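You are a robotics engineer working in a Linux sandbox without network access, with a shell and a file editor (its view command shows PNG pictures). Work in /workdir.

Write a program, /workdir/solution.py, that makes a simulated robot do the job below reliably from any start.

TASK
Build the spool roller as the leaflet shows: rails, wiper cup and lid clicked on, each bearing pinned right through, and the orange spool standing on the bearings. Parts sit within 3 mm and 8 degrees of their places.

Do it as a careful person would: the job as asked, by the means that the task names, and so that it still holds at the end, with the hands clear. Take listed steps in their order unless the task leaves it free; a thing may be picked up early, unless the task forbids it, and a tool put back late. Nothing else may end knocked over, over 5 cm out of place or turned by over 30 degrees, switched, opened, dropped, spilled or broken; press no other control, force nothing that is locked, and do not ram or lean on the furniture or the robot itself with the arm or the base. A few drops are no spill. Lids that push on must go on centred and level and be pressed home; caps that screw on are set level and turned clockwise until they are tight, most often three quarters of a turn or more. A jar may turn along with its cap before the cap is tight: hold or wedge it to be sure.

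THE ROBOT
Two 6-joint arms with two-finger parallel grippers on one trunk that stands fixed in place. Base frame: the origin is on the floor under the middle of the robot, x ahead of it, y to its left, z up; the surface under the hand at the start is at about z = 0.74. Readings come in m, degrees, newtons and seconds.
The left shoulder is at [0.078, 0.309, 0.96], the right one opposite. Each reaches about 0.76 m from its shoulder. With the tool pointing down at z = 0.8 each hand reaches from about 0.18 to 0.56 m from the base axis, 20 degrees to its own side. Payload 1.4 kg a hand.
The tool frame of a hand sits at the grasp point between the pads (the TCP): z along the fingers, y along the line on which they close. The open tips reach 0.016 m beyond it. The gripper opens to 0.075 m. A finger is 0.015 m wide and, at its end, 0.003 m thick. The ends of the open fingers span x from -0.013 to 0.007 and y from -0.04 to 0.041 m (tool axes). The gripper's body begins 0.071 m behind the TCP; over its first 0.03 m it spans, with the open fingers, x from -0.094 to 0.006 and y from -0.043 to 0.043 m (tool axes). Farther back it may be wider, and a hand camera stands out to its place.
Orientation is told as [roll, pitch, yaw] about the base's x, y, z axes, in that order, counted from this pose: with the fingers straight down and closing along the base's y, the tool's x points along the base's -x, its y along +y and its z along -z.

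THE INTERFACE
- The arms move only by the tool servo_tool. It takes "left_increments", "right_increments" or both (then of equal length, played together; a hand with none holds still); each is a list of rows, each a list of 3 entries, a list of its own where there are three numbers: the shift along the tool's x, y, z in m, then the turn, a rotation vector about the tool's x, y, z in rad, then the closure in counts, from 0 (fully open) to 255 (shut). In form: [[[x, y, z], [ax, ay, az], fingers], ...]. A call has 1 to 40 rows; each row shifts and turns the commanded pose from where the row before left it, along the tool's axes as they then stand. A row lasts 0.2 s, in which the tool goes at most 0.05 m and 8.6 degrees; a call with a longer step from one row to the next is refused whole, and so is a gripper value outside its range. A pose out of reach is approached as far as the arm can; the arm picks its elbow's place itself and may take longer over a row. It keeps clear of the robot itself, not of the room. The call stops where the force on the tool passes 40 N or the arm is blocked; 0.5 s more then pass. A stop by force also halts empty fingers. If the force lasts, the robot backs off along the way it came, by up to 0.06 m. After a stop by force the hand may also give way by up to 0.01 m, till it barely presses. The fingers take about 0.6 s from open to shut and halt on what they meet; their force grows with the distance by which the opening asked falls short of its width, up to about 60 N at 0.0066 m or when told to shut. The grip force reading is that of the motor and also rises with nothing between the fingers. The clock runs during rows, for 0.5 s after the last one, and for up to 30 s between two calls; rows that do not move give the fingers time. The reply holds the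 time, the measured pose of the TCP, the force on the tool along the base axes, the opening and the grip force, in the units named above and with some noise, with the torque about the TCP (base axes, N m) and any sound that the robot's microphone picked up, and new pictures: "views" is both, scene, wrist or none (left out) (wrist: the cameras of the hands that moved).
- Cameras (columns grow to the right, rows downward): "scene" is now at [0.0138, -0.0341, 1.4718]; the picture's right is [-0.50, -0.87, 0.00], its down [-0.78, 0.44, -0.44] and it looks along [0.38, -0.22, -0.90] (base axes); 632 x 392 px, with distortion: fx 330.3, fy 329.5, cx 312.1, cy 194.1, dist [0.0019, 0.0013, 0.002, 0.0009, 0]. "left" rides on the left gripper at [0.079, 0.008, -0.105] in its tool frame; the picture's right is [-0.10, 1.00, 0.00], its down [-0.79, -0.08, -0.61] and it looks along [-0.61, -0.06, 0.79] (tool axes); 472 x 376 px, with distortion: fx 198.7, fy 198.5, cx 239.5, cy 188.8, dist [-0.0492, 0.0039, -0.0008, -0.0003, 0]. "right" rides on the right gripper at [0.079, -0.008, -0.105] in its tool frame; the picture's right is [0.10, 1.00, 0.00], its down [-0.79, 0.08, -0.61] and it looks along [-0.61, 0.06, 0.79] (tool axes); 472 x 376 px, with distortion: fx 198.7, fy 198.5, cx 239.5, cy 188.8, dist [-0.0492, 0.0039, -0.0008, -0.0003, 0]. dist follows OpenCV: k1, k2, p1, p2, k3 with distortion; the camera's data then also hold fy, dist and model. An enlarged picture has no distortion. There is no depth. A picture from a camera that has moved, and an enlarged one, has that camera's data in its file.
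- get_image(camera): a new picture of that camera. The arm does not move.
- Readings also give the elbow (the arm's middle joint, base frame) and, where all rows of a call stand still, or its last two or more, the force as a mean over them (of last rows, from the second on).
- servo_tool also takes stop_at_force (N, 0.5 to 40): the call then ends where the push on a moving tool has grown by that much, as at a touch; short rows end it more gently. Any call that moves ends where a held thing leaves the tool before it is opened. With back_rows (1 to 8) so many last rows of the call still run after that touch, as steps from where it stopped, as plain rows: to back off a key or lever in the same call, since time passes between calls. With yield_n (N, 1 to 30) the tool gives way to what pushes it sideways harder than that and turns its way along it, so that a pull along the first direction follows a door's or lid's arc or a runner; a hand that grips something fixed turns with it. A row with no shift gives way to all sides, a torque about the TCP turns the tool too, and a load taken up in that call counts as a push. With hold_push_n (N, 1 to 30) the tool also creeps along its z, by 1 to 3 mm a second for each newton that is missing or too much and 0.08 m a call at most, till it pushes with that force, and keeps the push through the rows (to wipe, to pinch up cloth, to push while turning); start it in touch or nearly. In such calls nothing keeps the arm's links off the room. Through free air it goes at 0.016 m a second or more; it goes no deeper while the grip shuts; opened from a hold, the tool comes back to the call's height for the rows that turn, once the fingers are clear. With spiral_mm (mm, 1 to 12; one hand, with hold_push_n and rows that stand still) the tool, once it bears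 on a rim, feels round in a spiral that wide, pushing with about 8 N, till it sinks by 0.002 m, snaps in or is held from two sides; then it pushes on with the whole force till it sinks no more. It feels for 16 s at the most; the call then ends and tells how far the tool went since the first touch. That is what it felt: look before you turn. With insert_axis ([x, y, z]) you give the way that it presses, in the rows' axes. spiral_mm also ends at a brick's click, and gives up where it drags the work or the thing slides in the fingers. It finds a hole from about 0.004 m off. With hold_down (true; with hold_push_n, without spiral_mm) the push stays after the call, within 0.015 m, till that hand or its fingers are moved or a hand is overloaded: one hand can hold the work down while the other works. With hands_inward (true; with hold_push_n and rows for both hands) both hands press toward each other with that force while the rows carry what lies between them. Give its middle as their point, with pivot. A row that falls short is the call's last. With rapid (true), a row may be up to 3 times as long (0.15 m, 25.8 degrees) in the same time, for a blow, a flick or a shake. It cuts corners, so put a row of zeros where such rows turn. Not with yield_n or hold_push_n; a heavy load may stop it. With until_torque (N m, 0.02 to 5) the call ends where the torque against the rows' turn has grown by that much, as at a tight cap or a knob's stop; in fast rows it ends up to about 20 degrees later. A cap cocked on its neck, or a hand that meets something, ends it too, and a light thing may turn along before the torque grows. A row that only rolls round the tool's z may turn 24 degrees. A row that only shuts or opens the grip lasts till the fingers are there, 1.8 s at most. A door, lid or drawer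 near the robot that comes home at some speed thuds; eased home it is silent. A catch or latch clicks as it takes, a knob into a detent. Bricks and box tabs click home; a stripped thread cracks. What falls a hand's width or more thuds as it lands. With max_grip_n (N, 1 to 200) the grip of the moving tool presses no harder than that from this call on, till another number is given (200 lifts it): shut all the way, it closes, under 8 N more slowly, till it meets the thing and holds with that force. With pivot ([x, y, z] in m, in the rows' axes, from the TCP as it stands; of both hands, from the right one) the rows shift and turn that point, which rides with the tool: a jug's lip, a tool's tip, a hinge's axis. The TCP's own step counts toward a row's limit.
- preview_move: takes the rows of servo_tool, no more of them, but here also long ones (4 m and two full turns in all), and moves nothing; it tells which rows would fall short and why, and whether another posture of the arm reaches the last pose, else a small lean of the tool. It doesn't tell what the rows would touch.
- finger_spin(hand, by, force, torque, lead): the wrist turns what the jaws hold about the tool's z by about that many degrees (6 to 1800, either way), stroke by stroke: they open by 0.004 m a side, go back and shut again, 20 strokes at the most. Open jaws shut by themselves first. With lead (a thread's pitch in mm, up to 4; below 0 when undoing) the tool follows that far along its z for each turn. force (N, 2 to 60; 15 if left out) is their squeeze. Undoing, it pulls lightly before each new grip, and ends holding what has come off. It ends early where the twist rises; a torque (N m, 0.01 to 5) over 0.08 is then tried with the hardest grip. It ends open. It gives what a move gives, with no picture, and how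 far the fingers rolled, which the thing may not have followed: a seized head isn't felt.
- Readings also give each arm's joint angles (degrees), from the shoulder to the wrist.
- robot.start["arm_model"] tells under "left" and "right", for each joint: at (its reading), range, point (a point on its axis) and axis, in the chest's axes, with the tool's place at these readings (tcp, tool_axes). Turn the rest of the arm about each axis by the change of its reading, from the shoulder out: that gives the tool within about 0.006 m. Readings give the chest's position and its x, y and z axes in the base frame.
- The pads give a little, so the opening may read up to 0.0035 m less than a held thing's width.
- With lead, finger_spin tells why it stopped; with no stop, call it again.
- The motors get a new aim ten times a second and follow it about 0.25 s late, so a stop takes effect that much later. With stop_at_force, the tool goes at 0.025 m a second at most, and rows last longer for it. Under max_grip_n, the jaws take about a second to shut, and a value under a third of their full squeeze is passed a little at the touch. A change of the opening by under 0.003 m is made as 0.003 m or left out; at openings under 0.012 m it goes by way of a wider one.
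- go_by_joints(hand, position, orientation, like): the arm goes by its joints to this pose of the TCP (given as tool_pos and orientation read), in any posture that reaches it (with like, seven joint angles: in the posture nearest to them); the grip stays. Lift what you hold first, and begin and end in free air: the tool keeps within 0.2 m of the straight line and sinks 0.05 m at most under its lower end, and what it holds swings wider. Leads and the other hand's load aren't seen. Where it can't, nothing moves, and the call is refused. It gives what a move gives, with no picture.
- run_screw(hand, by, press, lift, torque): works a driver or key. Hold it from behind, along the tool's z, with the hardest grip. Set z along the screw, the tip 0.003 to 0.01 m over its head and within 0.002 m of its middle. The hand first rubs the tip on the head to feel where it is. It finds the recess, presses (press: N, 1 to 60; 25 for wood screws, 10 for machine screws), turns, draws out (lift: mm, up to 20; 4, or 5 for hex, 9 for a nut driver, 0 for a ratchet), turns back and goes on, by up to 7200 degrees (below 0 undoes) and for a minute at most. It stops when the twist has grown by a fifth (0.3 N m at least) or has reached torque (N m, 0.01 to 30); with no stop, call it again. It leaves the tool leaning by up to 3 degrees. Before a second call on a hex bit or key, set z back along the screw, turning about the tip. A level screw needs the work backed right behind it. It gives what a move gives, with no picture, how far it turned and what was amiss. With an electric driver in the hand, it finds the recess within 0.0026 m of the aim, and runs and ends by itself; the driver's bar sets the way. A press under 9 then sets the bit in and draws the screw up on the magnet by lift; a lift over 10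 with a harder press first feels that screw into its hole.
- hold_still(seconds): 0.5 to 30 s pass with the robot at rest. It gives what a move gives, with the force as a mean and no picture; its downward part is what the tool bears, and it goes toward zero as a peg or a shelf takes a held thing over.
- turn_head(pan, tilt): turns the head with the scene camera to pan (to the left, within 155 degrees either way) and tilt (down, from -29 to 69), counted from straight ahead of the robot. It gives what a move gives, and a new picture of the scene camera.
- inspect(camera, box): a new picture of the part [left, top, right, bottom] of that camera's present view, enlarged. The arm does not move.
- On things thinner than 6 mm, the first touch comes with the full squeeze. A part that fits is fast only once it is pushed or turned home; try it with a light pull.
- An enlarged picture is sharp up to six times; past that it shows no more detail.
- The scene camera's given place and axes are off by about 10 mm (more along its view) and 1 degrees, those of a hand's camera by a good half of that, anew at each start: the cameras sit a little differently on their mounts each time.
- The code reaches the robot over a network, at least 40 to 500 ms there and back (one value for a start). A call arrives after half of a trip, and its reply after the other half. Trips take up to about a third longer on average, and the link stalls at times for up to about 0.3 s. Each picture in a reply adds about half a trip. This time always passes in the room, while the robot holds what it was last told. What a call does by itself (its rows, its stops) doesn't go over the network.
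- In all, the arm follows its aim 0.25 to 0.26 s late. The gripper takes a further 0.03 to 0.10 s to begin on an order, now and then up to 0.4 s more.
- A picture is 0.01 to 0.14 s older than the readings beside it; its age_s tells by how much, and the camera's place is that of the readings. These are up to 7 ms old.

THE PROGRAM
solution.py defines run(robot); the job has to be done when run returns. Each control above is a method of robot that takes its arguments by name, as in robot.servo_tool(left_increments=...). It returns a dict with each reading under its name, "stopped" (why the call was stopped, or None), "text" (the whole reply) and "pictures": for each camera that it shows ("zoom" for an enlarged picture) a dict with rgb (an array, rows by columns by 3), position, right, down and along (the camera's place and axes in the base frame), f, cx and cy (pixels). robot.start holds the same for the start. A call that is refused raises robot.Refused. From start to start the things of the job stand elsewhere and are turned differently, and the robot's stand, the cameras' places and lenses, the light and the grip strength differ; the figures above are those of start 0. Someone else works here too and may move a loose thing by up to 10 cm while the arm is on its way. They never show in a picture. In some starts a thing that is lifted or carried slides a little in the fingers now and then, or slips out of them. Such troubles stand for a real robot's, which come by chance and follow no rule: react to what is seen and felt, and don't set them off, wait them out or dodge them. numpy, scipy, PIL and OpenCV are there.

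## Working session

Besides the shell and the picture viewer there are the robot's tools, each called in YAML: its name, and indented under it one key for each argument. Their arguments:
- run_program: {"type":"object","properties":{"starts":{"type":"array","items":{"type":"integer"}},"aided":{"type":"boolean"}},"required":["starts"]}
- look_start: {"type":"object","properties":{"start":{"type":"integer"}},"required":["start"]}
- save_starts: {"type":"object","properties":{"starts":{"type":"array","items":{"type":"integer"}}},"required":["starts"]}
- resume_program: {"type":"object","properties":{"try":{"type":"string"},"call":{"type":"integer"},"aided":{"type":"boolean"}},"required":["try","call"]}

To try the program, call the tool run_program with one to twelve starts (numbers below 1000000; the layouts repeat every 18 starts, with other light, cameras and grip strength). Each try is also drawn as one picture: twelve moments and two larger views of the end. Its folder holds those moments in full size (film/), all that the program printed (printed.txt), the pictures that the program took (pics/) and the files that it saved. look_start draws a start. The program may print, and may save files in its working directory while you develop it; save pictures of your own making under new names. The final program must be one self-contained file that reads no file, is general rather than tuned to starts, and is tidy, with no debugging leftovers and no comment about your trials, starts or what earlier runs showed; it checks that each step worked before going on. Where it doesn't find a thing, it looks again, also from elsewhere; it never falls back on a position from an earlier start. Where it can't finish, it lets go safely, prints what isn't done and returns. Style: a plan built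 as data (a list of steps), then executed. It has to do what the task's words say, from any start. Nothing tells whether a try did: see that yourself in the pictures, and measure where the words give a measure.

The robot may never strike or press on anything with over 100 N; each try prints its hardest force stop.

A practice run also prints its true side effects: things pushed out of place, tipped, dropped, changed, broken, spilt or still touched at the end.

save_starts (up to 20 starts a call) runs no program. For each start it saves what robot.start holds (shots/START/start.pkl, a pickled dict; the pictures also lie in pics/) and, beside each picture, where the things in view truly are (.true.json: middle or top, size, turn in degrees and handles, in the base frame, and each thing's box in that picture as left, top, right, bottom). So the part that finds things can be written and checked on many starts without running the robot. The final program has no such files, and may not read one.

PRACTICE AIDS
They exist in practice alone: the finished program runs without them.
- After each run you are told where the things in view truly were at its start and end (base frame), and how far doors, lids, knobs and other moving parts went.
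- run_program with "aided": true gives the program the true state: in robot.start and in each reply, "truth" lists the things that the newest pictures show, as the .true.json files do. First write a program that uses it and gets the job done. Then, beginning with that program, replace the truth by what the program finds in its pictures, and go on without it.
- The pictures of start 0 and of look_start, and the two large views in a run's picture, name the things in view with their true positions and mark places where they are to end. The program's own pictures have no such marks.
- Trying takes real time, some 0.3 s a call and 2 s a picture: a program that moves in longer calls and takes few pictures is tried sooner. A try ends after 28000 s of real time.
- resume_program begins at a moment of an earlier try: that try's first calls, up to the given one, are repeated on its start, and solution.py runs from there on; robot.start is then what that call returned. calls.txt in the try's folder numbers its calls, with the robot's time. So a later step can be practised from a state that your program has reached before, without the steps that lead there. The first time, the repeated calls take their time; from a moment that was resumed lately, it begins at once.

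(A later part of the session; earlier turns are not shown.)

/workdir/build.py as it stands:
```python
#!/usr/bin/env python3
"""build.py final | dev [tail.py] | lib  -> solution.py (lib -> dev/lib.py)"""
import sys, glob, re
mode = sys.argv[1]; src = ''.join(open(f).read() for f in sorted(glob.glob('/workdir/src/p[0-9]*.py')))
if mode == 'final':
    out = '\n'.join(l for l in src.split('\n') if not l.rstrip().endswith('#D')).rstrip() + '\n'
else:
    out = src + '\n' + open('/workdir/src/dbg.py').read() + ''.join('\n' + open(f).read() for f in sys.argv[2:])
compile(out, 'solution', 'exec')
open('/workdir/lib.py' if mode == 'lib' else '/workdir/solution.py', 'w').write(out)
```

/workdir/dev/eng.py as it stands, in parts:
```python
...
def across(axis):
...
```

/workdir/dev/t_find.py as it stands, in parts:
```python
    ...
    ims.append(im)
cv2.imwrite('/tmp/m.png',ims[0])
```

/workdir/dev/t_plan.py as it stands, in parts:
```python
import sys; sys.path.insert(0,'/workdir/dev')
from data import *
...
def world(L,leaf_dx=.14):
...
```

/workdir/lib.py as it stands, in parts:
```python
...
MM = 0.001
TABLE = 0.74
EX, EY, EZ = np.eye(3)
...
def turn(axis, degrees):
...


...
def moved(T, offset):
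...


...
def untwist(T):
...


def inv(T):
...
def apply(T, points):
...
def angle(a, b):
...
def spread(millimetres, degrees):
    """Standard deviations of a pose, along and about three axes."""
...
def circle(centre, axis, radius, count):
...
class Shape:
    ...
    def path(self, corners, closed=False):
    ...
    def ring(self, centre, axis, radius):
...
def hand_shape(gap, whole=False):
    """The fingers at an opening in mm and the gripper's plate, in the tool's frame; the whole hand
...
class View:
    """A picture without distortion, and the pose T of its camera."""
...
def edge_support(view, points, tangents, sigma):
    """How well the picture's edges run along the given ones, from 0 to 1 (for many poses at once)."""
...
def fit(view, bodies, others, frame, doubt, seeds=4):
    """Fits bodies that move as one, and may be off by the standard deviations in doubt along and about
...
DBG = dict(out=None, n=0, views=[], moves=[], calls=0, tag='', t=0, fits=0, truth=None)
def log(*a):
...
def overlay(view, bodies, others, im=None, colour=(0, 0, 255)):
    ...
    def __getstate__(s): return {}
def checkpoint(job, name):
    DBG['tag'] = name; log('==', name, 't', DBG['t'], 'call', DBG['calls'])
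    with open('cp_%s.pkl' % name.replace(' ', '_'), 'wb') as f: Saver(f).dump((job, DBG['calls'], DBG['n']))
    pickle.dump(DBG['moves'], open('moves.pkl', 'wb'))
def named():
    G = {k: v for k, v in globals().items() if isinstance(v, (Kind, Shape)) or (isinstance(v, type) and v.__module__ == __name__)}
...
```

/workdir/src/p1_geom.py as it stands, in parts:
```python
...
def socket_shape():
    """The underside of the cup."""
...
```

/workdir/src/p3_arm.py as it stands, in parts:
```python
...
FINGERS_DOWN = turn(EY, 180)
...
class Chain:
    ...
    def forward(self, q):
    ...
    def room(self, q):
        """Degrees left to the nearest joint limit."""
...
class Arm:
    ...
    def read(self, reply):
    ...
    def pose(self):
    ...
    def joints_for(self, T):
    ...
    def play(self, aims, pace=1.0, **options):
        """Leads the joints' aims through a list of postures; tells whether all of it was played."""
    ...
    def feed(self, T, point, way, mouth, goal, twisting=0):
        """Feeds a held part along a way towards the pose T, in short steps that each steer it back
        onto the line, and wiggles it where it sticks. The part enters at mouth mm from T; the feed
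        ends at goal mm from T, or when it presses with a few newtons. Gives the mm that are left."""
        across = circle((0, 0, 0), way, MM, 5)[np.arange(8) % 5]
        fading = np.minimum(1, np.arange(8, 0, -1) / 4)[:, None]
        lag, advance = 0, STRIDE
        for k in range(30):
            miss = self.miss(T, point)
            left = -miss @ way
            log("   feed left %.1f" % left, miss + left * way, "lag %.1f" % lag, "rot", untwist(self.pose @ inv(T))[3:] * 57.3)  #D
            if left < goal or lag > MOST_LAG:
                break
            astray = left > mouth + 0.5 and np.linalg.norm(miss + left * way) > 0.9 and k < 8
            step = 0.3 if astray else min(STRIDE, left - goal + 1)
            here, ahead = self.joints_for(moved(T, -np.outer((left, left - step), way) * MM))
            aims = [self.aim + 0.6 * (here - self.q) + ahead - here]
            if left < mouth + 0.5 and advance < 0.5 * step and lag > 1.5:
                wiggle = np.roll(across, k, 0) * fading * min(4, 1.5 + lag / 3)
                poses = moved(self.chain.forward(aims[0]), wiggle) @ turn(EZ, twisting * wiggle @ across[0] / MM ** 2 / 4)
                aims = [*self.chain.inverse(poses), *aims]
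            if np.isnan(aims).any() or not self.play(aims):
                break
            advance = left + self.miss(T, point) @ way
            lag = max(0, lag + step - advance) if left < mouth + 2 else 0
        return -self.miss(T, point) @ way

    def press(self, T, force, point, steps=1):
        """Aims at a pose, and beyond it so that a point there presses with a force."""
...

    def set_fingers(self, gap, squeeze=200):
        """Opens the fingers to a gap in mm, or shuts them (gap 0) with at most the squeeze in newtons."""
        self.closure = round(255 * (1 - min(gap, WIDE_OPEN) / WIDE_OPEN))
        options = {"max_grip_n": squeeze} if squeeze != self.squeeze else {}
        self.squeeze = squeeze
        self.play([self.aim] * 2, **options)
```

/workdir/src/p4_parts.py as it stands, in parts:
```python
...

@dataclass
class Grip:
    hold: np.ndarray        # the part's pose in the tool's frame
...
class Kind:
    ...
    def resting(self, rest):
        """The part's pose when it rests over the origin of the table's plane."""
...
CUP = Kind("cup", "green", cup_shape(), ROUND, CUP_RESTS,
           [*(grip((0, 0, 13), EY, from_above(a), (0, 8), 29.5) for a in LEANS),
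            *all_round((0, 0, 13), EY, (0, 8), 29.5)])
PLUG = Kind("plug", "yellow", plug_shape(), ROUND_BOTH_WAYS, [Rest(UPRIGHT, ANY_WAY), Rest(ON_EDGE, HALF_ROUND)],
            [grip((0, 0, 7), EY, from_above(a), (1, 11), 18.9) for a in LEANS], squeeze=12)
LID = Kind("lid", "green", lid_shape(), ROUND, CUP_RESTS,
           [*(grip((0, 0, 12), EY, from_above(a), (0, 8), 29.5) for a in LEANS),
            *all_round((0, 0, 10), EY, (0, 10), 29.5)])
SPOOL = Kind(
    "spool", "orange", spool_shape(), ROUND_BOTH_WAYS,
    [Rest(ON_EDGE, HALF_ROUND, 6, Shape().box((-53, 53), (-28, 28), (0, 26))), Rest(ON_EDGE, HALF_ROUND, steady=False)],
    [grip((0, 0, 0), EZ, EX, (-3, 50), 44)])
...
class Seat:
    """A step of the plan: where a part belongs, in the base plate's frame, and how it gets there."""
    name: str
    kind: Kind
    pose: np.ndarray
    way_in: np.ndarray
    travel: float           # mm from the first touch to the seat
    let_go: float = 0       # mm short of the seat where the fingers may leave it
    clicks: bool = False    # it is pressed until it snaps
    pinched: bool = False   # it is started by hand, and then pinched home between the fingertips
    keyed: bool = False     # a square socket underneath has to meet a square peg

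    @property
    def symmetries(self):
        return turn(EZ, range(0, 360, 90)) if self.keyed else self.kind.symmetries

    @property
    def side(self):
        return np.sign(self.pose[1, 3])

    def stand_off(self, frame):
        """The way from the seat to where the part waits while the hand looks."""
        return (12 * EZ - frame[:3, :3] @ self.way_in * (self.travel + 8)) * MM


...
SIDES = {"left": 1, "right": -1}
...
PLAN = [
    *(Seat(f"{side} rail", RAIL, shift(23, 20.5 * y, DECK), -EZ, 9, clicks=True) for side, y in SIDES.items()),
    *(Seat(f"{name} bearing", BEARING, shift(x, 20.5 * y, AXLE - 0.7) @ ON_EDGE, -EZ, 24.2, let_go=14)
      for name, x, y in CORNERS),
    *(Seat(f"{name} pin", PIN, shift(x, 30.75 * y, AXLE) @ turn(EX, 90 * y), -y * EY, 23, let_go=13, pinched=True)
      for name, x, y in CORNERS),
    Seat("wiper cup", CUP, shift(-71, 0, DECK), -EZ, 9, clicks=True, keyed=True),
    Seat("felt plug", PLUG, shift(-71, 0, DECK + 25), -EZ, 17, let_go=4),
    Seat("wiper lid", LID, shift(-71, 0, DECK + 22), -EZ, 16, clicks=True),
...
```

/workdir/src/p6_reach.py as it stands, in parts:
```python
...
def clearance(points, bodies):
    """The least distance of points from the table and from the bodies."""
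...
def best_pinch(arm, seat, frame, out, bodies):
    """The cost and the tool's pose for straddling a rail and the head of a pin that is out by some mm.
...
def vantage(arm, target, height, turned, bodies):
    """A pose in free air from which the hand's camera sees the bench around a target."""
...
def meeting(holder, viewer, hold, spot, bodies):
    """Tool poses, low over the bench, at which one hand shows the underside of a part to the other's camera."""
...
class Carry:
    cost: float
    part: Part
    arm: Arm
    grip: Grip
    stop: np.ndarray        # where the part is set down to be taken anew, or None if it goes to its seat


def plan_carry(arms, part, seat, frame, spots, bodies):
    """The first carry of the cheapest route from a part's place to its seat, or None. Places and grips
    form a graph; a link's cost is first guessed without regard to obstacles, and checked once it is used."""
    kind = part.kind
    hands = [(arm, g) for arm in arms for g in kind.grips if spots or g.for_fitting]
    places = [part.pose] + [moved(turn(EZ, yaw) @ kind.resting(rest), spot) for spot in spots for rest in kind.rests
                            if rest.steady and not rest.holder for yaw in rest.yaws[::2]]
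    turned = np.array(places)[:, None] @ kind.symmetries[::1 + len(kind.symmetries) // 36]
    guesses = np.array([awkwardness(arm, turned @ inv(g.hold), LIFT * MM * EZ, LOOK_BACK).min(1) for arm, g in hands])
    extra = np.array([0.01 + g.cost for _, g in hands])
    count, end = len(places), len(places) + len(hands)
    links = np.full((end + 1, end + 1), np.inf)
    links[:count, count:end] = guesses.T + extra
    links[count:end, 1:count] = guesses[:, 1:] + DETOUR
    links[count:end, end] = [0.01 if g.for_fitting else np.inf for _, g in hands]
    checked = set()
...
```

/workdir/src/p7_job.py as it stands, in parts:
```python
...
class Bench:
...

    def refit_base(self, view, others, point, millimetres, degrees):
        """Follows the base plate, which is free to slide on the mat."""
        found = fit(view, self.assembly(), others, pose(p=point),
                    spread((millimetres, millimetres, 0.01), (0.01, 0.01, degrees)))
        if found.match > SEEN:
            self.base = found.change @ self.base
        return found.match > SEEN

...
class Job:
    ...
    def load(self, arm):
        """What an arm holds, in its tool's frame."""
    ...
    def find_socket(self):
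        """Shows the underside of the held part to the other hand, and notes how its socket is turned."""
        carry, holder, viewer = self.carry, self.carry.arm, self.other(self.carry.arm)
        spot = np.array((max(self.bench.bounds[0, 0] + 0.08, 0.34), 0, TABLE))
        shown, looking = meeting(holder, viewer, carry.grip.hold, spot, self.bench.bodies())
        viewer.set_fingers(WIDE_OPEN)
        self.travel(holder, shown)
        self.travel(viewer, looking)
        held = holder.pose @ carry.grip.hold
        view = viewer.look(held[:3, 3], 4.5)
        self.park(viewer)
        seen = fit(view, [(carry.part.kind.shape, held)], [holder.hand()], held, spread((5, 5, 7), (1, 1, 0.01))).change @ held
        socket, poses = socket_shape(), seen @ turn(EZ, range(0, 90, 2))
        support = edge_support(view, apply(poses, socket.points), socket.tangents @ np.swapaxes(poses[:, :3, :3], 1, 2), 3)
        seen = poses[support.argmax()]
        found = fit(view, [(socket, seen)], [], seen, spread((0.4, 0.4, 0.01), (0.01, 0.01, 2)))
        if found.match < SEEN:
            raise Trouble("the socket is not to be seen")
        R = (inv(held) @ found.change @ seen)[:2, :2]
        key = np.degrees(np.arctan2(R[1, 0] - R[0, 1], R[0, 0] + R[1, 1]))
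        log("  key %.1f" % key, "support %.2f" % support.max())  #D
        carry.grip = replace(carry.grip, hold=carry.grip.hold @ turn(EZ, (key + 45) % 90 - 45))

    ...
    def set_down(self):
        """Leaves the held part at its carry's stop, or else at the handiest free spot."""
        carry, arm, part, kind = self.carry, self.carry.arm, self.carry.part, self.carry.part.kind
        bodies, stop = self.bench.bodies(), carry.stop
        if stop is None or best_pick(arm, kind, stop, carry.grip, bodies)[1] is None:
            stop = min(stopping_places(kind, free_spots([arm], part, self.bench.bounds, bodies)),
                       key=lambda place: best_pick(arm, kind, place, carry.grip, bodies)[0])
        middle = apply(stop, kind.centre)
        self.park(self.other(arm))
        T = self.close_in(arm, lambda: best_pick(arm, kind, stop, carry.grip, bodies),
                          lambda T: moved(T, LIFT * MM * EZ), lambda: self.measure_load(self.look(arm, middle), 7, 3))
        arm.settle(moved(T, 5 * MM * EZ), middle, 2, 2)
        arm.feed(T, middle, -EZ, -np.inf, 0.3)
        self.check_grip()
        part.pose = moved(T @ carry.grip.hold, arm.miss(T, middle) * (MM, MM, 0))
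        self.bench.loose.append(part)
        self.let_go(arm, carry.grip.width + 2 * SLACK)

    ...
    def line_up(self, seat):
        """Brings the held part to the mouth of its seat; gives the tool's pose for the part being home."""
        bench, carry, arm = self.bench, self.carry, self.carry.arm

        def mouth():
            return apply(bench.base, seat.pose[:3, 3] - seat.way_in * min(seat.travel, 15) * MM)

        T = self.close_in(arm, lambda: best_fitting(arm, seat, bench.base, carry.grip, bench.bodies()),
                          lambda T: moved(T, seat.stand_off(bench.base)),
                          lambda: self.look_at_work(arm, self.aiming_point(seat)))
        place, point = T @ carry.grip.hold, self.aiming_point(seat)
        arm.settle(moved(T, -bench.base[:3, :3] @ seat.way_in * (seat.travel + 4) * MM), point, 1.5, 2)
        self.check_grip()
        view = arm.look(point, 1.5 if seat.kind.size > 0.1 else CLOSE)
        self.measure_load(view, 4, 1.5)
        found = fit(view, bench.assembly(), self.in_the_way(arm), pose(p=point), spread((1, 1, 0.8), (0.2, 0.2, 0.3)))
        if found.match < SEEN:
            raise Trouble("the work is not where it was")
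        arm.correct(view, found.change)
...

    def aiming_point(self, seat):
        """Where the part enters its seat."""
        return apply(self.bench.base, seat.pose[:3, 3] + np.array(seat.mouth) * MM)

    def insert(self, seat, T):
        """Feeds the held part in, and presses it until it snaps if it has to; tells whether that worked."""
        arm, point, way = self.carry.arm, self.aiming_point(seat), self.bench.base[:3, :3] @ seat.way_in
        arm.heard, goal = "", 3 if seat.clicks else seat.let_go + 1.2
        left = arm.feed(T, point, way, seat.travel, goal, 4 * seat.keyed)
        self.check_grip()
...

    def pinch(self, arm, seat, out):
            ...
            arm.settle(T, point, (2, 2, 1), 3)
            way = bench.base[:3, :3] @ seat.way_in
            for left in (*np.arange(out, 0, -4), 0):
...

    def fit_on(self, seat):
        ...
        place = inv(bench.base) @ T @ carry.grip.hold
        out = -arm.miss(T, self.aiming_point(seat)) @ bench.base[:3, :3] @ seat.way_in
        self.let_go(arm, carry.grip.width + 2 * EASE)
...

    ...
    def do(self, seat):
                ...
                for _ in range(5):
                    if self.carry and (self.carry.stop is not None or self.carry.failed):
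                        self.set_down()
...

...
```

```bash
cd /workdir; python3 - <<'EOF'
def sub(p,*pairs):
    s=open(p).read()
    for a,b in pairs:
        assert s.count(a)>=1,(p,a)
        s=s.replace(a,b)
    open(p,'w').write(s)
sub('src/p3_arm.py',
('''    def set_fingers(self, gap, squeeze=200):
        """Opens the fingers to a gap in mm, or shuts them (gap 0) with at most the squeeze in newtons."""''','''    def set_fingers(self, gap, squeeze=200, aim=None):
        """Brings the fingers to a gap in mm (0 shuts them), with at most the squeeze in newtons."""'''),
("self.play([self.aim] * 2, **options)","self.play([self.aim if aim is None else aim] * 2, **options)"),
("across = circle((0, 0, 0), way, MM, 5)[np.arange(8) % 5]","ring = circle((0, 0, 0), way, 1, 5)"),
('''                wiggle = np.roll(across, k, 0) * fading * min(4, 1.5 + lag / 3)
                poses = moved(self.chain.forward(aims[0]), wiggle) @ turn(EZ, twisting * wiggle @ across[0] / MM ** 2 / 4)
''','''                wiggle = ring[(np.arange(8) + k) % 5] * fading
                poses = moved(self.chain.forward(aims[0]), wiggle * min(4, 1.5 + lag / 3) * MM)
                poses = poses @ turn(EZ, twisting * wiggle @ ring[0])
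'''))
sub('src/p4_parts.py',
("    keyed: bool = False ","    play: float = 0         # mm that it may stand proud until the next part presses it in\n    keyed: bool = False "),
("-EZ, 17, let_go=4)","-EZ, 17, let_go=4, play=4)"))
sub('src/p6_reach.py',
('''@dataclass
class Carry:''','''def stopping_places(kind, spots):
    return [moved(turn(EZ, yaw) @ kind.resting(rest), spot) for spot in spots for rest in kind.rests
            if rest.steady and not rest.holder for yaw in rest.yaws[::2]]


@dataclass
class Carry:'''),
("or None if it goes to its seat\n","or None if it goes to its seat\n    mishaps: int = 0\n"),
('''[moved(turn(EZ, yaw) @ kind.resting(rest), spot) for spot in spots for rest in kind.rests
                            if rest.steady and not rest.holder for yaw in rest.yaws[::2]]
    turned''','''stopping_places(kind, spots)
    turned'''))
sub('src/p7_job.py',
('''
        def mouth():
            return apply(bench.base, seat.pose[:3, 3] - seat.way_in * min(seat.travel, 15) * MM)

''',''),
('''    def aiming_point(self, seat):
        """Where the part enters its seat."""
        return apply(self.bench.base, seat.pose[:3, 3] + np.array(seat.mouth) * MM)

''',''),
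("self.aiming_point(seat)","self.bench.where(seat)"),
('''    def refit_base(''','''    def where(self, seat):
        return apply(self.base, seat.pose[:3, 3])

    def way_in(self, seat):
        return self.base[:3, :3] @ seat.way_in

    def refit_base('''),
("-bench.base[:3, :3] @ seat.way_in * (seat.travel + 4)","-bench.way_in(seat) * (seat.travel + 4)"),
("self.bench.base[:3, :3] @ seat.way_in\n","self.bench.way_in(seat)\n"),
("way = bench.base[:3, :3] @ seat.way_in","way = bench.way_in(seat)"),
("@ bench.base[:3, :3] @ seat.way_in","@ bench.way_in(seat)"),
("        arm.feed(T, middle, -EZ, -np.inf, 0.3)\n","        arm.press(T, -1.2 * EZ, middle, 3)\n"),
("self.carry.failed","self.carry.mishaps > 1"))
s=open('src/dbg.py').read()
s=s[:s.index('def checkpoint')]+'''def checkpoint(job, name):
    DBG['tag'] = name; log('==', name, 't', DBG['t'], 'call', DBG['calls'])
def keep_head(view):
    DBG['n'] += 1; os.makedirs('v', exist_ok=True); cv2.imwrite('v/%03d_head.png' % DBG['n'], view.rgb[..., ::-1]); log('  head view', DBG['n'])
'''
open('src/dbg.py','w').write(s)
EOF
python3 build.py lib; cat > dev/t_misc.py <<'EOF'
import sys; sys.path.insert(0,'/workdir/dev')
from t_plan import *
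for L in (0,1,2,4,5,8,9,11,12):
    arms,parts,fixed,base,bounds=world(L); bodies=[p.body for p in parts]+fixed; out=[]
    for arm in arms:
        for height, turned in ((160, (10, 0, 10)), (120, (8, -10, -35)), (110, (25, 10, 45))):
            T=vantage(arm,base[:3,3],height,turned,bodies); out.append('%.0f'%arm.chain.room(arm.joints_for(T)))
        for x, y in ((-120, 40), (40, 40), (-90, 170), (60, 170)):
            T=vantage(arm,apply(base,np.array((x,y*SIDES[arm.side],0))*MM),150,(15,0,0),bodies); out.append('%.0f/%.0f'%(arm.chain.room(arm.joints_for(T)),(T[2,3]-TABLE)/MM))
    left=[p.body for p in parts if p.kind in (SPOOL,LID,PLUG)]+fixed
    out.append('pinch')
    for seat in PLAN[6:10]:
        c,T=best_pinch(arms[int(seat.side<0)],seat,base,13,left+[(s.kind.shape,base@s.pose) for s in PLAN[:10] if s is not seat]); out.append('%.1f'%c+('' if T is None else '/%.0f'%angle(T[:3,2],-EZ)))
    built=[(s.kind.shape,base@s.pose) for s in PLAN[:10]]; out.append('meet')
    for h in (0,1):
        for g in (CUP.grips[0],CUP.grips[4]):
            try:
                a,b=meeting(arms[h],arms[1-h],g.hold,np.array((max(bounds[0,0]+.08,.34),0,TABLE)),left+built); cam=b@arms[1-h].mount; cup=a@g.hold
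                d=cam[:3,3]-cup[:3,3]; out.append('h%.0f d%.0f ob%.0f off%.0f gap%.0f'%((cup[2,3]-TABLE)/MM,np.linalg.norm(d)/MM,angle(d,-cup[:3,2]),angle(-d,cam[:3,2]),clearance(apply(b,hand_shape(75,True).skin),[(hand_shape(30,True),a),(CUP.shape,cup)])/MM))
            except Trouble as e: out.append('none')
    print(L,' '.join(out))
import lib
d=pickle.load(open('/workdir/runs/023_start14/v/011.pkl','rb')); v=View(d['picture']); v.T=d['T']
held=pose(p=(0.38,0.1,1.0))@turn(EZ,-90)@turn(EY,-80)@FINGERS_DOWN; hand=(hand_shape(29),held); held=held@CUP.grips[0].hold
f=fit(v,[(CUP.shape,held)],[hand],held,spread((5,5,7),(1,1,.01))); print(f.match,untwist(inv(held)@f.change@held)/spread(1,1)); seen=f.change@held
socket, poses = socket_shape(), seen @ turn(EZ, range(0, 90, 2))
support = edge_support(v, apply(poses, socket.points), socket.tangents @ np.swapaxes(poses[:, :3, :3], 1, 2), 3); print(support)
seen=poses[support.argmax()]; f2=fit(v,[(socket,seen)],[],seen,spread((.4,.4,.01),(.01,.01,2))); print(f2.match,f2.count,untwist(inv(seen)@f2.change@seen)/spread(1,1))
cv2.imwrite('/tmp/m.png',cv2.resize(overlay(v,[(socket,f2.change@seen)],[],overlay(v,[(CUP.shape,f.change@held)],[hand]),(255,0,255)),None,fx=2,fy=2))
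EOF
python3 dev/t_misc.py
```

```text
0 29 36 61 39/150 37/150 46/150 37/150 31 37 61 48/150 38/150 48/150 30/190 pinch 1.2/31 0.4/16 0.2/12 0.1/6 meet h80 d206 ob24 off2 gap30 h80 d206 ob24 off2 gap30 h80 d207 ob24 off2 gap30 h80 d207 ob24 off2 gap30
1 29 36 61 43/150 37/150 47/150 37/150 29 36 65 47/150 37/150 48/150 30/190 pinch 0.8/26 0.3/12 0.2/12 0.1/6 meet h80 d207 ob24 off2 gap30 h80 d207 ob24 off2 gap30 h80 d206 ob24 off2 gap30 h80 d206 ob24 off2 gap30
2 29 36 61 40/150 37/150 44/150 37/150 29 36 61 46/150 37/150 47/150 29/190 pinch 1.5/35 0.4/16 0.5/21 0.2/8 meet h80 d206 ob24 off2 gap30 h80 d206 ob24 off2 gap30 h110 d207 ob24 off2 gap30 h80 d207 ob24 off2 gap30
4 29 36 61 45/150 37/150 46/150 37/150 29 36 61 41/150 37/150 45/150 29/190 pinch 0.8/26 0.2/8 1.1/31 0.4/16 meet h80 d206 ob24 off2 gap30 h80 d206 ob24 off2 gap30 h140 d207 ob24 off2 gap30 h110 d207 ob24 off2 gap30
5 33 39 57 48/150 42/150 48/150 46/150 35 41 53 48/150 43/150 43/170 37/190 pinch 0.1/8 0.1/6 0.1/8 0.1/6 meet h80 d206 ob24 off2 gap30 h80 d206 ob24 off2 gap30 h110 d204 ob24 off2 gap30 h110 d204 ob24 off2 gap30
8 29 36 65 47/150 38/150 48/150 42/150 30 36 63 48/150 39/150 48/150 34/190 pinch 0.2/12 0.1/6 0.2/8 0.1/6 meet h80 d206 ob24 off2 gap30 h80 d206 ob24 off2 gap30 h110 d206 ob24 off2 gap30 h110 d206 ob24 off2 gap30
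9 33 38 58 48/150 41/150 48/150 43/150 29 36 63 46/150 37/150 48/150 32/190 pinch 0.1/8 0.1/6 0.3/12 0.2/6 meet h80 d207 ob24 off2 gap30 h80 d207 ob24 off2 gap30 h140 d206 ob24 off2 gap30 h140 d206 ob24 off2 gap30
11 29 36 65 47/150 39/150 48/150 44/150 37 44 45 48/150 45/150 38/190 38/190 pinch 0.2/8 0.2/6 0.1/6 0.1/6 meet h80 d206 ob24 off2 gap30 h80 d206 ob24 off2 gap30 h80 d206 ob24 off2 gap30 h110 d206 ob24 off2 gap30
12 29 36 61 46/150 37/150 48/150 37/150 29 36 62 46/150 37/150 48/150 29/190 pinch 0.4/16 0.2/8 0.3/16 0.1/8 meet h80 d206 ob24 off2 gap30 h80 d206 ob24 off2 gap30 h110 d206 ob24 off2 gap30 h80 d206 ob24 off2 gap30
0.8173238368678931 [-2.53 -2.47  1.81  0.72  0.22  0.  ]
[0.78 0.77 0.8  0.81 0.78 0.77 0.77 0.73 0.71 0.69 0.66 0.64 0.61 0.58 0.54 0.51 0.47 0.4  0.32 0.22 0.14 0.11 0.08 0.09 0.08 0.1  0.1  0.09 0.08 0.09 0.11 0.16 0.26 0.35 0.42 0.47 0.51 0.53 0.58
 0.61 0.64 0.68 0.7  0.71 0.76]
0.9710878215409665 60 [ 0.28  0.09  0.   -0.   -0.   -0.1 ]
```

```bash
cd /workdir; sed -i 's/spread((0.4, 0.4, 0.01), (0.01, 0.01, 2))/spread((0.4, 0.4, 0.01), (0.01, 0.01, 4))/' src/p7_job.py; python3 build.py dev; python3 -m pyflakes solution.py 2>&1 | head
```

```text
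python3.13: No module named pyflakes
```

run_program:
  starts: [207,209]

```text
start 207: the program ran to its end; ended at 1325 s after 736 calls; force stops 0; side effects: none; picture: runs/028_start207/film.png
truly, at the start (base frame, m): ball bearing middle [0.335, 0.19, 0.758], turned 0.0 degrees; white axle pin middle [0.353, 0.26, 0.759], turned 0.0 degrees; ball bearing middle [0.399, 0.19, 0.758], turned 0.0 degrees; white axle pin middle [0.401, 0.26, 0.759], turned 180.0 degrees; ball bearing middle [0.463, 0.19, 0.758], turned 0.0 degrees; white axle pin middle [0.449, 0.26, 0.759], turned 180.0 degrees; ball bearing middle [0.527, 0.19, 0.758], turned 0.0 degrees; white axle pin middle [0.497, 0.26, 0.759], turned 0.0 degrees; yellow felt plug middle [0.451, 0.116, 0.753], turned 53.0 degrees; orange filament spool middle [0.445, -0.2, 0.816], turned -85.0 degrees; blue rail middle [0.424, -0.062, 0.758], turned -87.0 degrees; blue rail middle [0.424, -0.12, 0.758], turned -104.0 degrees; green wiper cup middle [0.269, 0.132, 0.754], turned 158.0 degrees; green wiper lid middle [0.256, -0.128, 0.752], turned 15.0 degrees; roller base middle [0.432, 0.04, 0.75], turned -90.0 degrees; blue whistle middle [0.357, 0.513, 0.748], turned -10.0 degrees
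truly, at the end (base frame, m): ball bearing middle [0.413, 0.061, 0.778], turned -4.0 degrees; white axle pin middle [0.497, 0.067, 0.779], turned -179.0 degrees; ball bearing middle [0.497, 0.062, 0.778], turned 1.0 degrees; white axle pin middle [0.413, 0.066, 0.779], turned -179.0 degrees; ball bearing middle [0.497, 0.021, 0.78], turned 0.0 degrees; white axle pin middle [0.497, 0.014, 0.78], turned 0.0 degrees; ball bearing middle [0.413, 0.022, 0.779], turned 179.0 degrees; white axle pin middle [0.497, 0.26, 0.759], turned 0.0 degrees; yellow felt plug middle [0.451, 0.116, 0.753], turned 53.0 degrees; orange filament spool middle [0.445, -0.2, 0.816], turned -85.0 degrees; blue rail middle [0.455, 0.062, 0.77], turned -89.0 degrees; blue rail middle [0.455, 0.021, 0.771], turned -91.0 degrees; green wiper cup middle [0.269, 0.132, 0.754], turned 158.0 degrees; green wiper lid middle [0.256, -0.128, 0.752], turned 15.0 degrees; blue whistle middle [0.357, 0.513, 0.748], turned -10.0 degrees; yellow boat middle [0.467, 0.52, 0.75], turned 8.0 degrees
near left pin: the pin does not go home
far right pin: no pin is to be seen
far right pin: the arm was stopped
far right pin: no pin is to be seen
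far right pin: no pin is to be seen
far right pin: no pin is to be seen
far right pin: the pin is not where it was
far right pin: no pin is to be seen
Not done: far right pin, near right pin, wiper cup, felt plug, wiper lid, spool

start 209: the program ran to its end; ended at 643 s after 437 calls; force stops 0; side effects: none; picture: runs/028_start209/film.png
truly, at the start (base frame, m): ball bearing middle [0.285, 0.09, 0.758], turned 0.0 degrees; white axle pin middle [0.303, 0.16, 0.759], turned 0.0 degrees; ball bearing middle [0.349, 0.09, 0.758], turned 0.0 degrees; white axle pin middle [0.351, 0.16, 0.759], turned 180.0 degrees; ball bearing middle [0.413, 0.09, 0.758], turned 0.0 degrees; white axle pin middle [0.399, 0.16, 0.759], turned 180.0 degrees; ball bearing middle [0.477, 0.09, 0.758], turned 0.0 degrees; white axle pin middle [0.447, 0.16, 0.759], turned 0.0 degrees; yellow felt plug middle [0.459, 0.058, 0.753], turned 3.0 degrees; orange filament spool middle [0.395, -0.3, 0.816], turned -85.0 degrees; blue rail middle [0.414, -0.149, 0.758], turned -73.0 degrees; blue rail middle [0.269, -0.155, 0.758], turned -77.0 degrees; green wiper cup middle [0.261, 0.015, 0.754], turned -27.0 degrees; green wiper lid middle [0.195, -0.026, 0.752], turned -36.0 degrees; roller base middle [0.382, -0.06, 0.75], turned -90.0 degrees; blue whistle middle [0.307, 0.413, 0.748], turned -10.0 degrees
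truly, at the end (base frame, m): ball bearing middle [0.441, -0.229, 0.744], turned 152.0 degrees; white axle pin middle [0.303, 0.16, 0.759], turned 0.0 degrees; ball bearing middle [0.363, -0.04, 0.778], turned -1.0 degrees; white axle pin middle [0.351, 0.158, 0.759], turned -1.0 degrees; ball bearing middle [0.446, -0.04, 0.778], turned 0.0 degrees; white axle pin middle [0.399, 0.16, 0.759], turned 180.0 degrees; ball bearing middle [0.477, 0.09, 0.758], turned 0.0 degrees; white axle pin middle [0.447, 0.159, 0.759], turned -1.0 degrees; yellow felt plug middle [0.459, 0.058, 0.753], turned 3.0 degrees; orange filament spool middle [0.395, -0.3, 0.816], turned -85.0 degrees; blue rail middle [0.405, -0.04, 0.77], turned -90.0 degrees; blue rail middle [0.405, -0.081, 0.77], turned -90.0 degrees; green wiper cup middle [0.261, 0.015, 0.754], turned -27.0 degrees; green wiper lid middle [0.195, -0.026, 0.752], turned -36.0 degrees; blue whistle middle [0.307, 0.413, 0.748], turned -10.0 degrees; yellow boat middle [0.417, 0.42, 0.75], turned 8.0 degrees
truly, parts that move: white toy box lid flap turns from 90 (shut) to 0 (open) degrees: 0 at the start, 0 to 0 on the way, 0 at the end
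far right bearing: the pictures do not agree
near right bearing: the fingers did not get the bearing
near right bearing: the fingers did not get the bearing
near right bearing: the arm was stopped on its way
near right bearing: it found no way there; nothing moved
near right bearing: it found no way there; nothing moved
near right bearing: it found no way there; nothing moved
near right bearing: it found no way there; nothing moved
while clearing up: it found no way there; nothing moved
Not done: near right bearing, far left pin, near left pin, far right pin, near right pin, wiper cup, felt plug, wiper lid, spool
```

```bash
cd /workdir; grep -v "^   mat\|^   bold\|^   learn\|^     \|   settle\|   way\|  view\|   feed\|   fit " runs/028_start207/log.txt | cut -c1-200 | head -170
```

```text
== left rail t 0 call 0
  head view 1
  leaflet [0.6, 0.61, 0.61, 0.44]
  found base [440.24  37.24 750.32] 0.90 z [ 0. -0.  1.]
  found rail [ 432.53 -123.06  757.75] 0.88 z [0. 0. 1.]
  found rail [432.3  -64.47 757.75] 0.81 z [-0.  0.  1.]
  found spool [ 452.63 -202.3   815.97] 0.77 z [ 0. -1. -0.]
  found lid [ 263.63 -130.57  752.  ] 0.86 z [-0.  0.  1.]
  found cup [277.33 129.45 754.  ] 0.79 z [ 0. -0.  1.]
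  found plug [459.58 113.31 752.99] 0.68 z [-0.  0.  1.]
  found pin [409.38 257.57 758.99] 0.75 z [ 0. -1. -0.]
  found pin [361.22 257.54 759.  ] 0.75 z [-0.01 -1.   -0.  ]
  found pin [457.3  257.57 758.99] 0.72 z [-0. -1. -0.]
  found pin [505.25 257.59 758.99] 0.71 z [ 0. -1. -0.]
  found bearing [469.96 187.   757.99] 0.70 z [ 0. -1. -0.]
  found bearing [406.23 186.88 758.  ] 0.69 z [0.01 1.   0.  ]
  found bearing [533.26 186.94 758.01] 0.69 z [ 0.01 -1.   -0.  ]
  found bearing [342.54 187.21 757.99] 0.66 z [ 0.03 -1.   -0.  ]
  plan left cost 0.5 [432.3  -64.47 757.75] stop None
  gripped gap 19.8 tilt 10
   press 5 [-0.33  0.78  0.54] [-4.1, 2.3, 5.4]
   press 8 [-0.51  1.2   0.  ] [-2.2, 1.2, 8.8]
   press 11 [-0.42  1.28 -0.56] [-6.8, 2.0, 10.9]
   press 14 [-0.42  1.79 -0.73] [0.1, 0.4, 14.2]
   !! 128.6 None ['heard: snap']
   press 17 [-0.55  2.01 -2.15] [-2.5, -0.4, 16.9]
  insert left rail True left 2.6 snap
  seated? left rail match 0.91 [ 0.01 -0.02 -0.01]
== right rail t 132.8 call 61
  plan right cost 2.0 [ 432.53 -123.06  757.75] stop None
  gripped gap 19.8 tilt 17
   press 5 [-0.37 -0.75 -0.52] [0.1, 0.8, 6.3]
   press 8 [-1.22 -0.82 -1.  ] [-3.8, -3.2, 6.9]
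   press 11 [-1.57 -0.5  -1.29] [4.7, 4.5, 10.3]
   !! 187.8 None ['heard: snap']
   press 14 [-1.73 -1.24 -2.89] [3.8, 3.4, 14.3]
  insert right rail True left 1.1 snap
   !! 192.0 None ['heard: pop']
  seated? right rail match 0.80 [0.01 0.14 1.08]
== far left bearing t 192.0 call 94
  plan left cost 0.2 [406.23 186.88 758.  ] stop None
  gripped gap 8.7 tilt 0
  insert far left bearing True left 15.1 
  seated? far left bearing match 0.93 [-1.01 -0.85 -0.71]
== near left bearing t 258.4 call 125
  plan left cost 0.1 [342.54 187.21 757.99] stop None
  gripped gap 8.4 tilt 0
  insert near left bearing True left 14.0 
  seated? near left bearing match 0.92 [-1.49 -0.61 -0.59]
== far right bearing t 296.9 call 147
  plan left cost 0.4 [469.96 187.   757.99] stop None
  gripped gap 8.7 tilt 0
  insert far right bearing True left 14.9 
  seated? far right bearing match 0.87 [ 1.41 -1.09  0.78]
== near right bearing t 331.2 call 173
  plan left cost 0.2 [533.26 186.94 758.01] stop None
  gripped gap 8.7 tilt 5
  insert near right bearing True left 14.4 
  seated? near right bearing match 0.65 [0.51 0.59 0.17]
== far left pin t 366.0 call 198
  plan left cost 1.4 [361.22 257.54 759.  ] stop None
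  gripped gap 14.4 tilt 10
  insert far left pin True left 14.0 
   pinch 14 gap 47.5 [-0.94 -0.25 -2.79]
   pinch 10 gap 41.4 [-0.62 -3.25  0.42]
   pinch 6 gap 38.8 [-0.41 -3.9   0.4 ]
   pinch 2 gap 33.4 [-0.45 -6.54  0.54]
   pinch 0 gap 32.7 [-0.49 -6.61  0.9 ]
  pinched far left pin gap 32.7 
  seated? far left pin match 0.85 [-0.13  0.51 -0.19]
== near left pin t 427.4 call 234
  plan left cost 1.3 [409.38 257.57 758.99] stop None
  gripped gap 14.8 tilt 5
  insert near left pin True left 11.9 
   pinch 12 gap 45.6 [-0.12 -0.2  -1.32]
   pinch 8 gap 39.9 [-0.32 -3.16 -0.67]
   pinch 4 gap 36.9 [-0.2  -4.78 -1.06]
   pinch 0 gap 34.2 [-0.54 -6.04 -0.82]
  pinched near left pin gap 34.2 
   pinch 2 gap 34.6 [ 0.31 -0.52 -0.49]
   pinch 0 gap 34.2 [ 0.01 -0.62 -0.79]
  pinched near left pin gap 34.2 
   pinch 2 gap 34.6 [-0.78 -0.14 -1.34]
   pinch 0 gap 34.2 [-1.02 -1.07 -1.23]
  pinched near left pin gap 34.2 
TROUBLE near left pin the pin does not go home
== near left pin t 515.5 call 296
  head view 45
  found lid [ 263.66 -130.5   752.  ] 0.88 z [-0.  0.  1.]
  found cup [277.36 129.48 754.  ] 0.79 z [0. 0. 1.]
  found plug [459.75 112.98 752.99] 0.68 z [-0. -0.  1.]
  head view 46
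  found spool [ 452.69 -202.2   815.98] 0.74 z [-0. -1. -0.]
  head view 47
  found pin [457.47 260.23 759.  ] 0.67 z [-0.15 -0.99 -0.  ]
  plan left cost 1.5 [457.47 260.23 759.  ] stop None
  gripped gap 14.8 tilt 5
   !! 644.1 None ['heard: pop']
   !! 645.1 None ['heard: snap']
   !! 661.3 None ['heard: pop']
  insert near left pin True left 14.0 popsnappop
   !! 662.7 None ['heard: snap']
   pinch 14 gap 47.9 [ 0.33 -1.52 -1.21]
   pinch 10 gap 41.8 [-2.26 -3.37 -0.86]
   pinch 6 gap 38.8 [-2.39 -6.21  0.15]
   pinch 2 gap 33.4 [-1.82 -6.87  0.46]
   pinch 0 gap 32.3 [-1.94 -7.45  1.07]
  pinched near left pin gap 32.3 popsnappopsnap
  seated? near left pin match 0.95 [-0.34  0.24  0.38]
== far right pin t 684.6 call 392
TROUBLE far right pin no pin is to be seen
== far right pin t 684.6 call 392
  head view 61
  found lid [ 263.64 -130.52  752.  ] 0.88 z [-0.  0.  1.]
  found cup [277.35 129.48 754.  ] 0.80 z [0. 0. 1.]
  found plug [459.76 112.91 752.98] 0.67 z [-0. -0.  1.]
  found pin [367.62 128.98 747.08] 0.70 z [-0.84  0.53 -0.16]
  head view 62
  found spool [ 452.67 -202.26  815.98] 0.75 z [-0. -1. -0.]
  head view 63
  plan right cost 1.1 [367.62 128.98 747.08] stop None
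  gripped gap 14.4 tilt 8
  insert far right pin False left 23.8 
  insert far right pin True left 10.7 
   pinch 11 gap 44.8 [-2.27 -1.56 -6.4 ]
   pinch 7 gap 38.8 [-2.25 -0.31 -7.37]
   pinch 3 gap 35.7 [-3.81  2.39 -5.6 ]
   pinch 0 gap 34.6 [-3.84  2.92 -5.09]
  pinched far right pin gap 34.6 
TROUBLE far right pin the arm was stopped
== far right pin t 868.0 call 500
  head view 79
  found lid [ 263.64 -130.54  752.  ] 0.87 z [-0.  0.  1.]
  found cup [277.33 129.45 754.  ] 0.79 z [0. 0. 1.]
  found plug [459.68 112.95 752.99] 0.70 z [-0. -0.  1.]
  head view 80
  found spool [ 452.82 -202.24  815.97] 0.74 z [ 0. -1. -0.]
  head view 81
TROUBLE far right pin no pin is to be seen
== far right pin t 966.1 call 548
  head view 90
  found lid [ 263.64 -130.47  752.  ] 0.87 z [-0.  0.  1.]
  found cup [277.33 129.48 754.  ] 0.79 z [0. 0. 1.]
  found plug [459.71 113.09 752.98] 0.68 z [-0. -0.  1.]
  head view 91
  found spool [ 452.75 -202.26  815.97] 0.74 z [ 0. -1. -0.]
  head view 92
TROUBLE far right pin no pin is to be seen
== far right pin t 1051.3 call 594
  head view 101
  found lid [ 263.63 -130.55  752.  ] 0.87 z [-0.  0.  1.]
  found cup [277.3  129.46 754.  ] 0.78 z [-0.  0.  1.]
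  found plug [459.68 113.   752.99] 0.67 z [-0. -0.  1.]
  head view 102
  found spool [ 452.68 -202.24  815.98] 0.75 z [-0. -1. -0.]
  head view 103
TROUBLE far right pin no pin is to be seen
== far right pin t 1135.7 call 640
  head view 112
  found lid [ 263.59 -130.5   752.  ] 0.87 z [-0.  0.  1.]
  found cup [277.35 129.44 754.  ] 0.79 z [ 0. -0.  1.]
  found plug [459.84 113.01 752.99] 0.68 z [-0. -0.  1.]
  head view 113
  found spool [ 452.7  -202.23  815.98] 0.74 z [ 0. -1. -0.]
  head view 114
  found pin [533.93 272.29 747.09] 0.55 z [ 0.97  0.16 -0.16]
   no route 5
  plan left cost 3.6 [533.93 272.29 747.09] stop [360.04 -72.25 747.95]
TROUBLE far right pin the pin is not where it was
== far right pin t 1230.7 call 689
```

View /workdir/runs/028_start207/film.png

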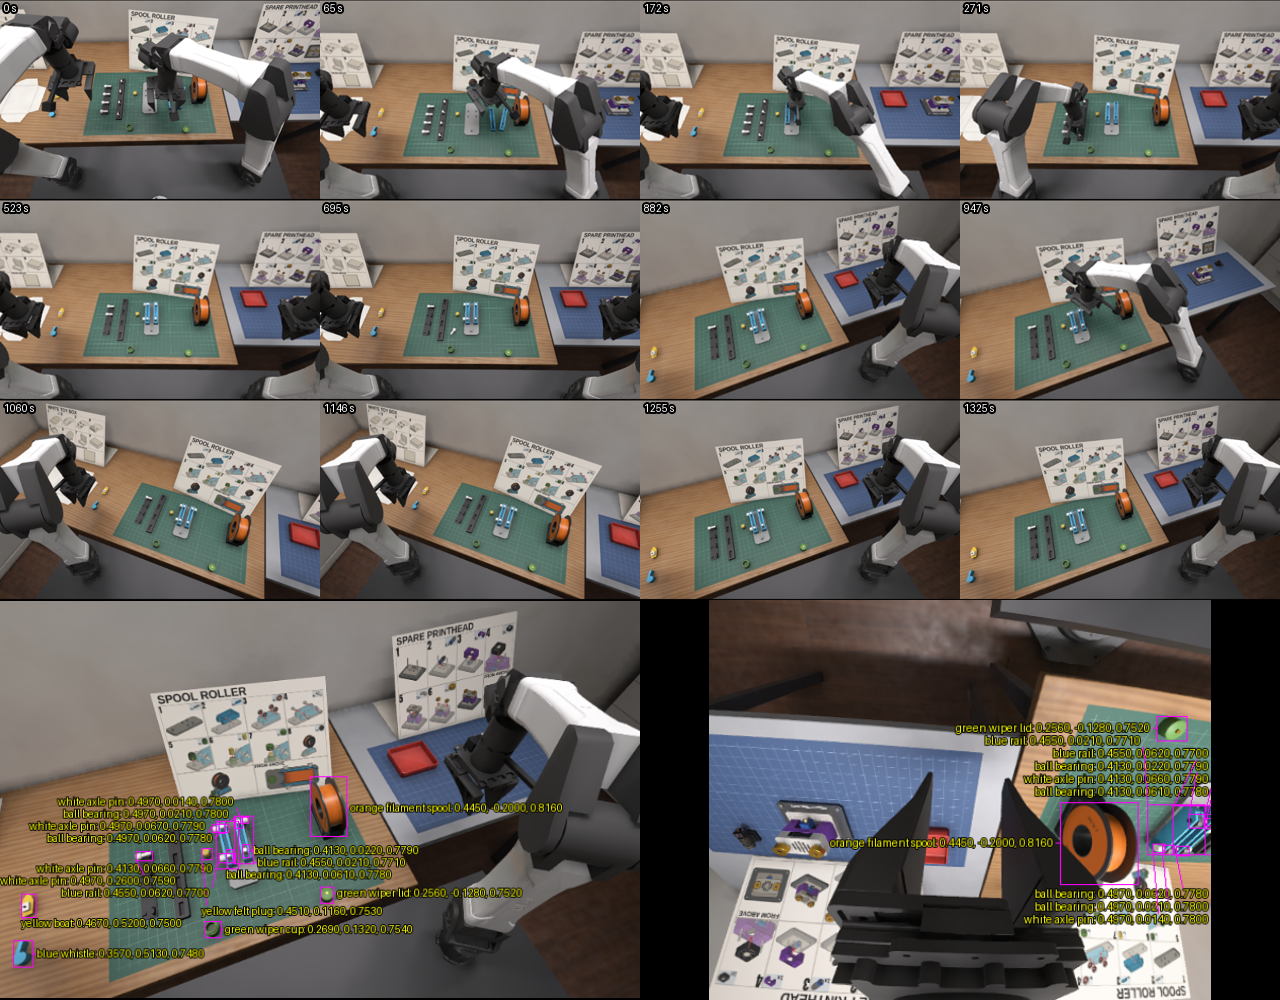

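```bash
cd /workdir; tail -1 runs/028_start207/log.txt; tail -1 runs/028_start209/log.txt; awk '/^== right rail/,/^== far left bearing/' runs/028_start207/log.txt | grep -v "^   mat\|^   bold\|^     " | cut -c1-170; sed -n 61,95p runs/028_start207/calls.txt | tr '\n' ';'
```

```text
END ['far right pin', 'near right pin', 'wiper cup', 'felt plug', 'wiper lid', 'spool'] t 1325.0 calls 736 cpu 146
END ['near right bearing', 'far left pin', 'near left pin', 'far right pin', 'near right pin', 'wiper cup', 'felt plug', 'wiper lid', 'spool'] t 642.5 calls 437 cpu 89
== right rail t 132.8 call 61
  plan right cost 2.0 [ 432.53 -123.06  757.75] stop None
   way rise (0, 0) spare 5.3 33
   way rise (40, 120) spare 1.5 52
  view 14 right right rail t 156.8 call 66
   learn right local [-0.15  0.4  -0.42  0.    0.    0.07]
   fit match 0.92 n 332 surprise 0.1 [-0.02  0.05  0.    0.04 -0.09 -0.16]
   settle [ 1.36 -1.22 -0.43]
   settle [-0.11 -1.98 -0.89]
   settle [-0.85  2.54  1.82]
   settle [0.21 0.44 0.91]
   settle [ 0.6   1.15 -0.06]
  gripped gap 19.8 tilt 17
   way rise (0, 0) spare 0.9 19
  view 15 right right rail t 172.3 call 77
   learn right local [-0.49 -0.96  0.01  0.02  0.03 -0.01]
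   fit match 0.84 n 327 surprise 5.1 [ 1.53 -0.27 -1.91  0.43 -0.02 -0.57]
   fit match 0.93 n 417 surprise 0.0 [-0.02  0.16  0.   -0.   -0.    0.06]
   settle [-0.42  1.51  0.68]
   settle [-0.45  1.81 -0.73]
  view 16 right right rail t 176.1 call 81
   fit match 0.90 n 488 surprise 0.2 [-0.1   0.04  0.02  0.14 -0.17  0.05]
   fit match 0.95 n 518 surprise 1.1 [ 0.17 -0.12  0.67 -0.   -0.1  -0.11]
   feed left 11.6 [-0.51  1.67  0.  ] lag 0.0 rot [ 0.05 -0.13 -0.05]
   feed left 9.7 [-0.98 -0.64 -0.  ] lag 0.0 rot [-0.1   0.06 -0.03]
   feed left 9.2 [-0.96 -0.94 -0.  ] lag 0.0 rot [-0.19  0.06 -0.15]
   feed left 8.3 [-0.38 -0.16  0.  ] lag 1.6 rot [-0.1   0.06 -0.03]
   feed left 5.0 [-0.42 -0.19  0.  ] lag 0.7 rot [ 0.05  0.65 -0.11]
   feed left 1.1 [ 0.12 -0.06 -0.  ] lag 0.0 rot [ 0.23  0.43 -0.05]
   press 5 [-0.37 -0.75 -0.52] [0.1, 0.8, 6.3]
   press 8 [-1.22 -0.82 -1.  ] [-3.8, -3.2, 6.9]
   press 11 [-1.57 -0.5  -1.29] [4.7, 4.5, 10.3]
   !! 187.8 None ['heard: snap']
   press 14 [-1.73 -1.24 -2.89] [3.8, 3.4, 14.3]
  insert right rail True left 1.1 snap
   !! 192.0 None ['heard: pop']
  view 17 right right rail t 192.0 call 94
   learn right local [-0.01 -0.64  0.28 -0.01  0.08 -0.04]
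   fit match 0.92 n 515 surprise 0.2 [-0.12 -0.91  0.   -0.   -0.   -0.54]
   fit match 0.80 n 425 surprise 0.3 [ 0.01  0.14  1.08 -0.03 -0.01  0.06]
  seated? right rail match 0.80 [0.01 0.14 1.08]
== far left bearing t 192.0 call 94
61 133.1 s inspect;62 142.1 s servo_tool;63 143.7 s servo_tool;64 153.7 s servo_tool;65 156.8 s servo_tool;66 157.1 s inspect;67 159.1 s servo_tool;68 160.0 s servo_tool;69 160.9 s servo_tool;70 162.1 s servo_tool;71 163.0 s servo_tool;72 164.0 s servo_tool;73 164.9 s servo_tool;74 166.2 s servo_tool;75 167.6 s servo_tool;76 172.3 s servo_tool;77 172.5 s inspect;78 174.2 s servo_tool;79 175.2 s servo_tool;80 176.1 s servo_tool;81 176.4 s inspect;82 177.8 s servo_tool;83 178.8 s servo_tool;84 179.7 s servo_tool;85 182.3 s servo_tool;86 183.2 s servo_tool;87 184.4 s servo_tool;88 185.5 s servo_tool;89 186.6 s servo_tool;90 187.8 s servo_tool;91 189.1 s servo_tool;92 190.4 s servo_tool;93 192.0 s servo_tool;94 192.2 s inspect;95 202.7 s servo_tool;
```

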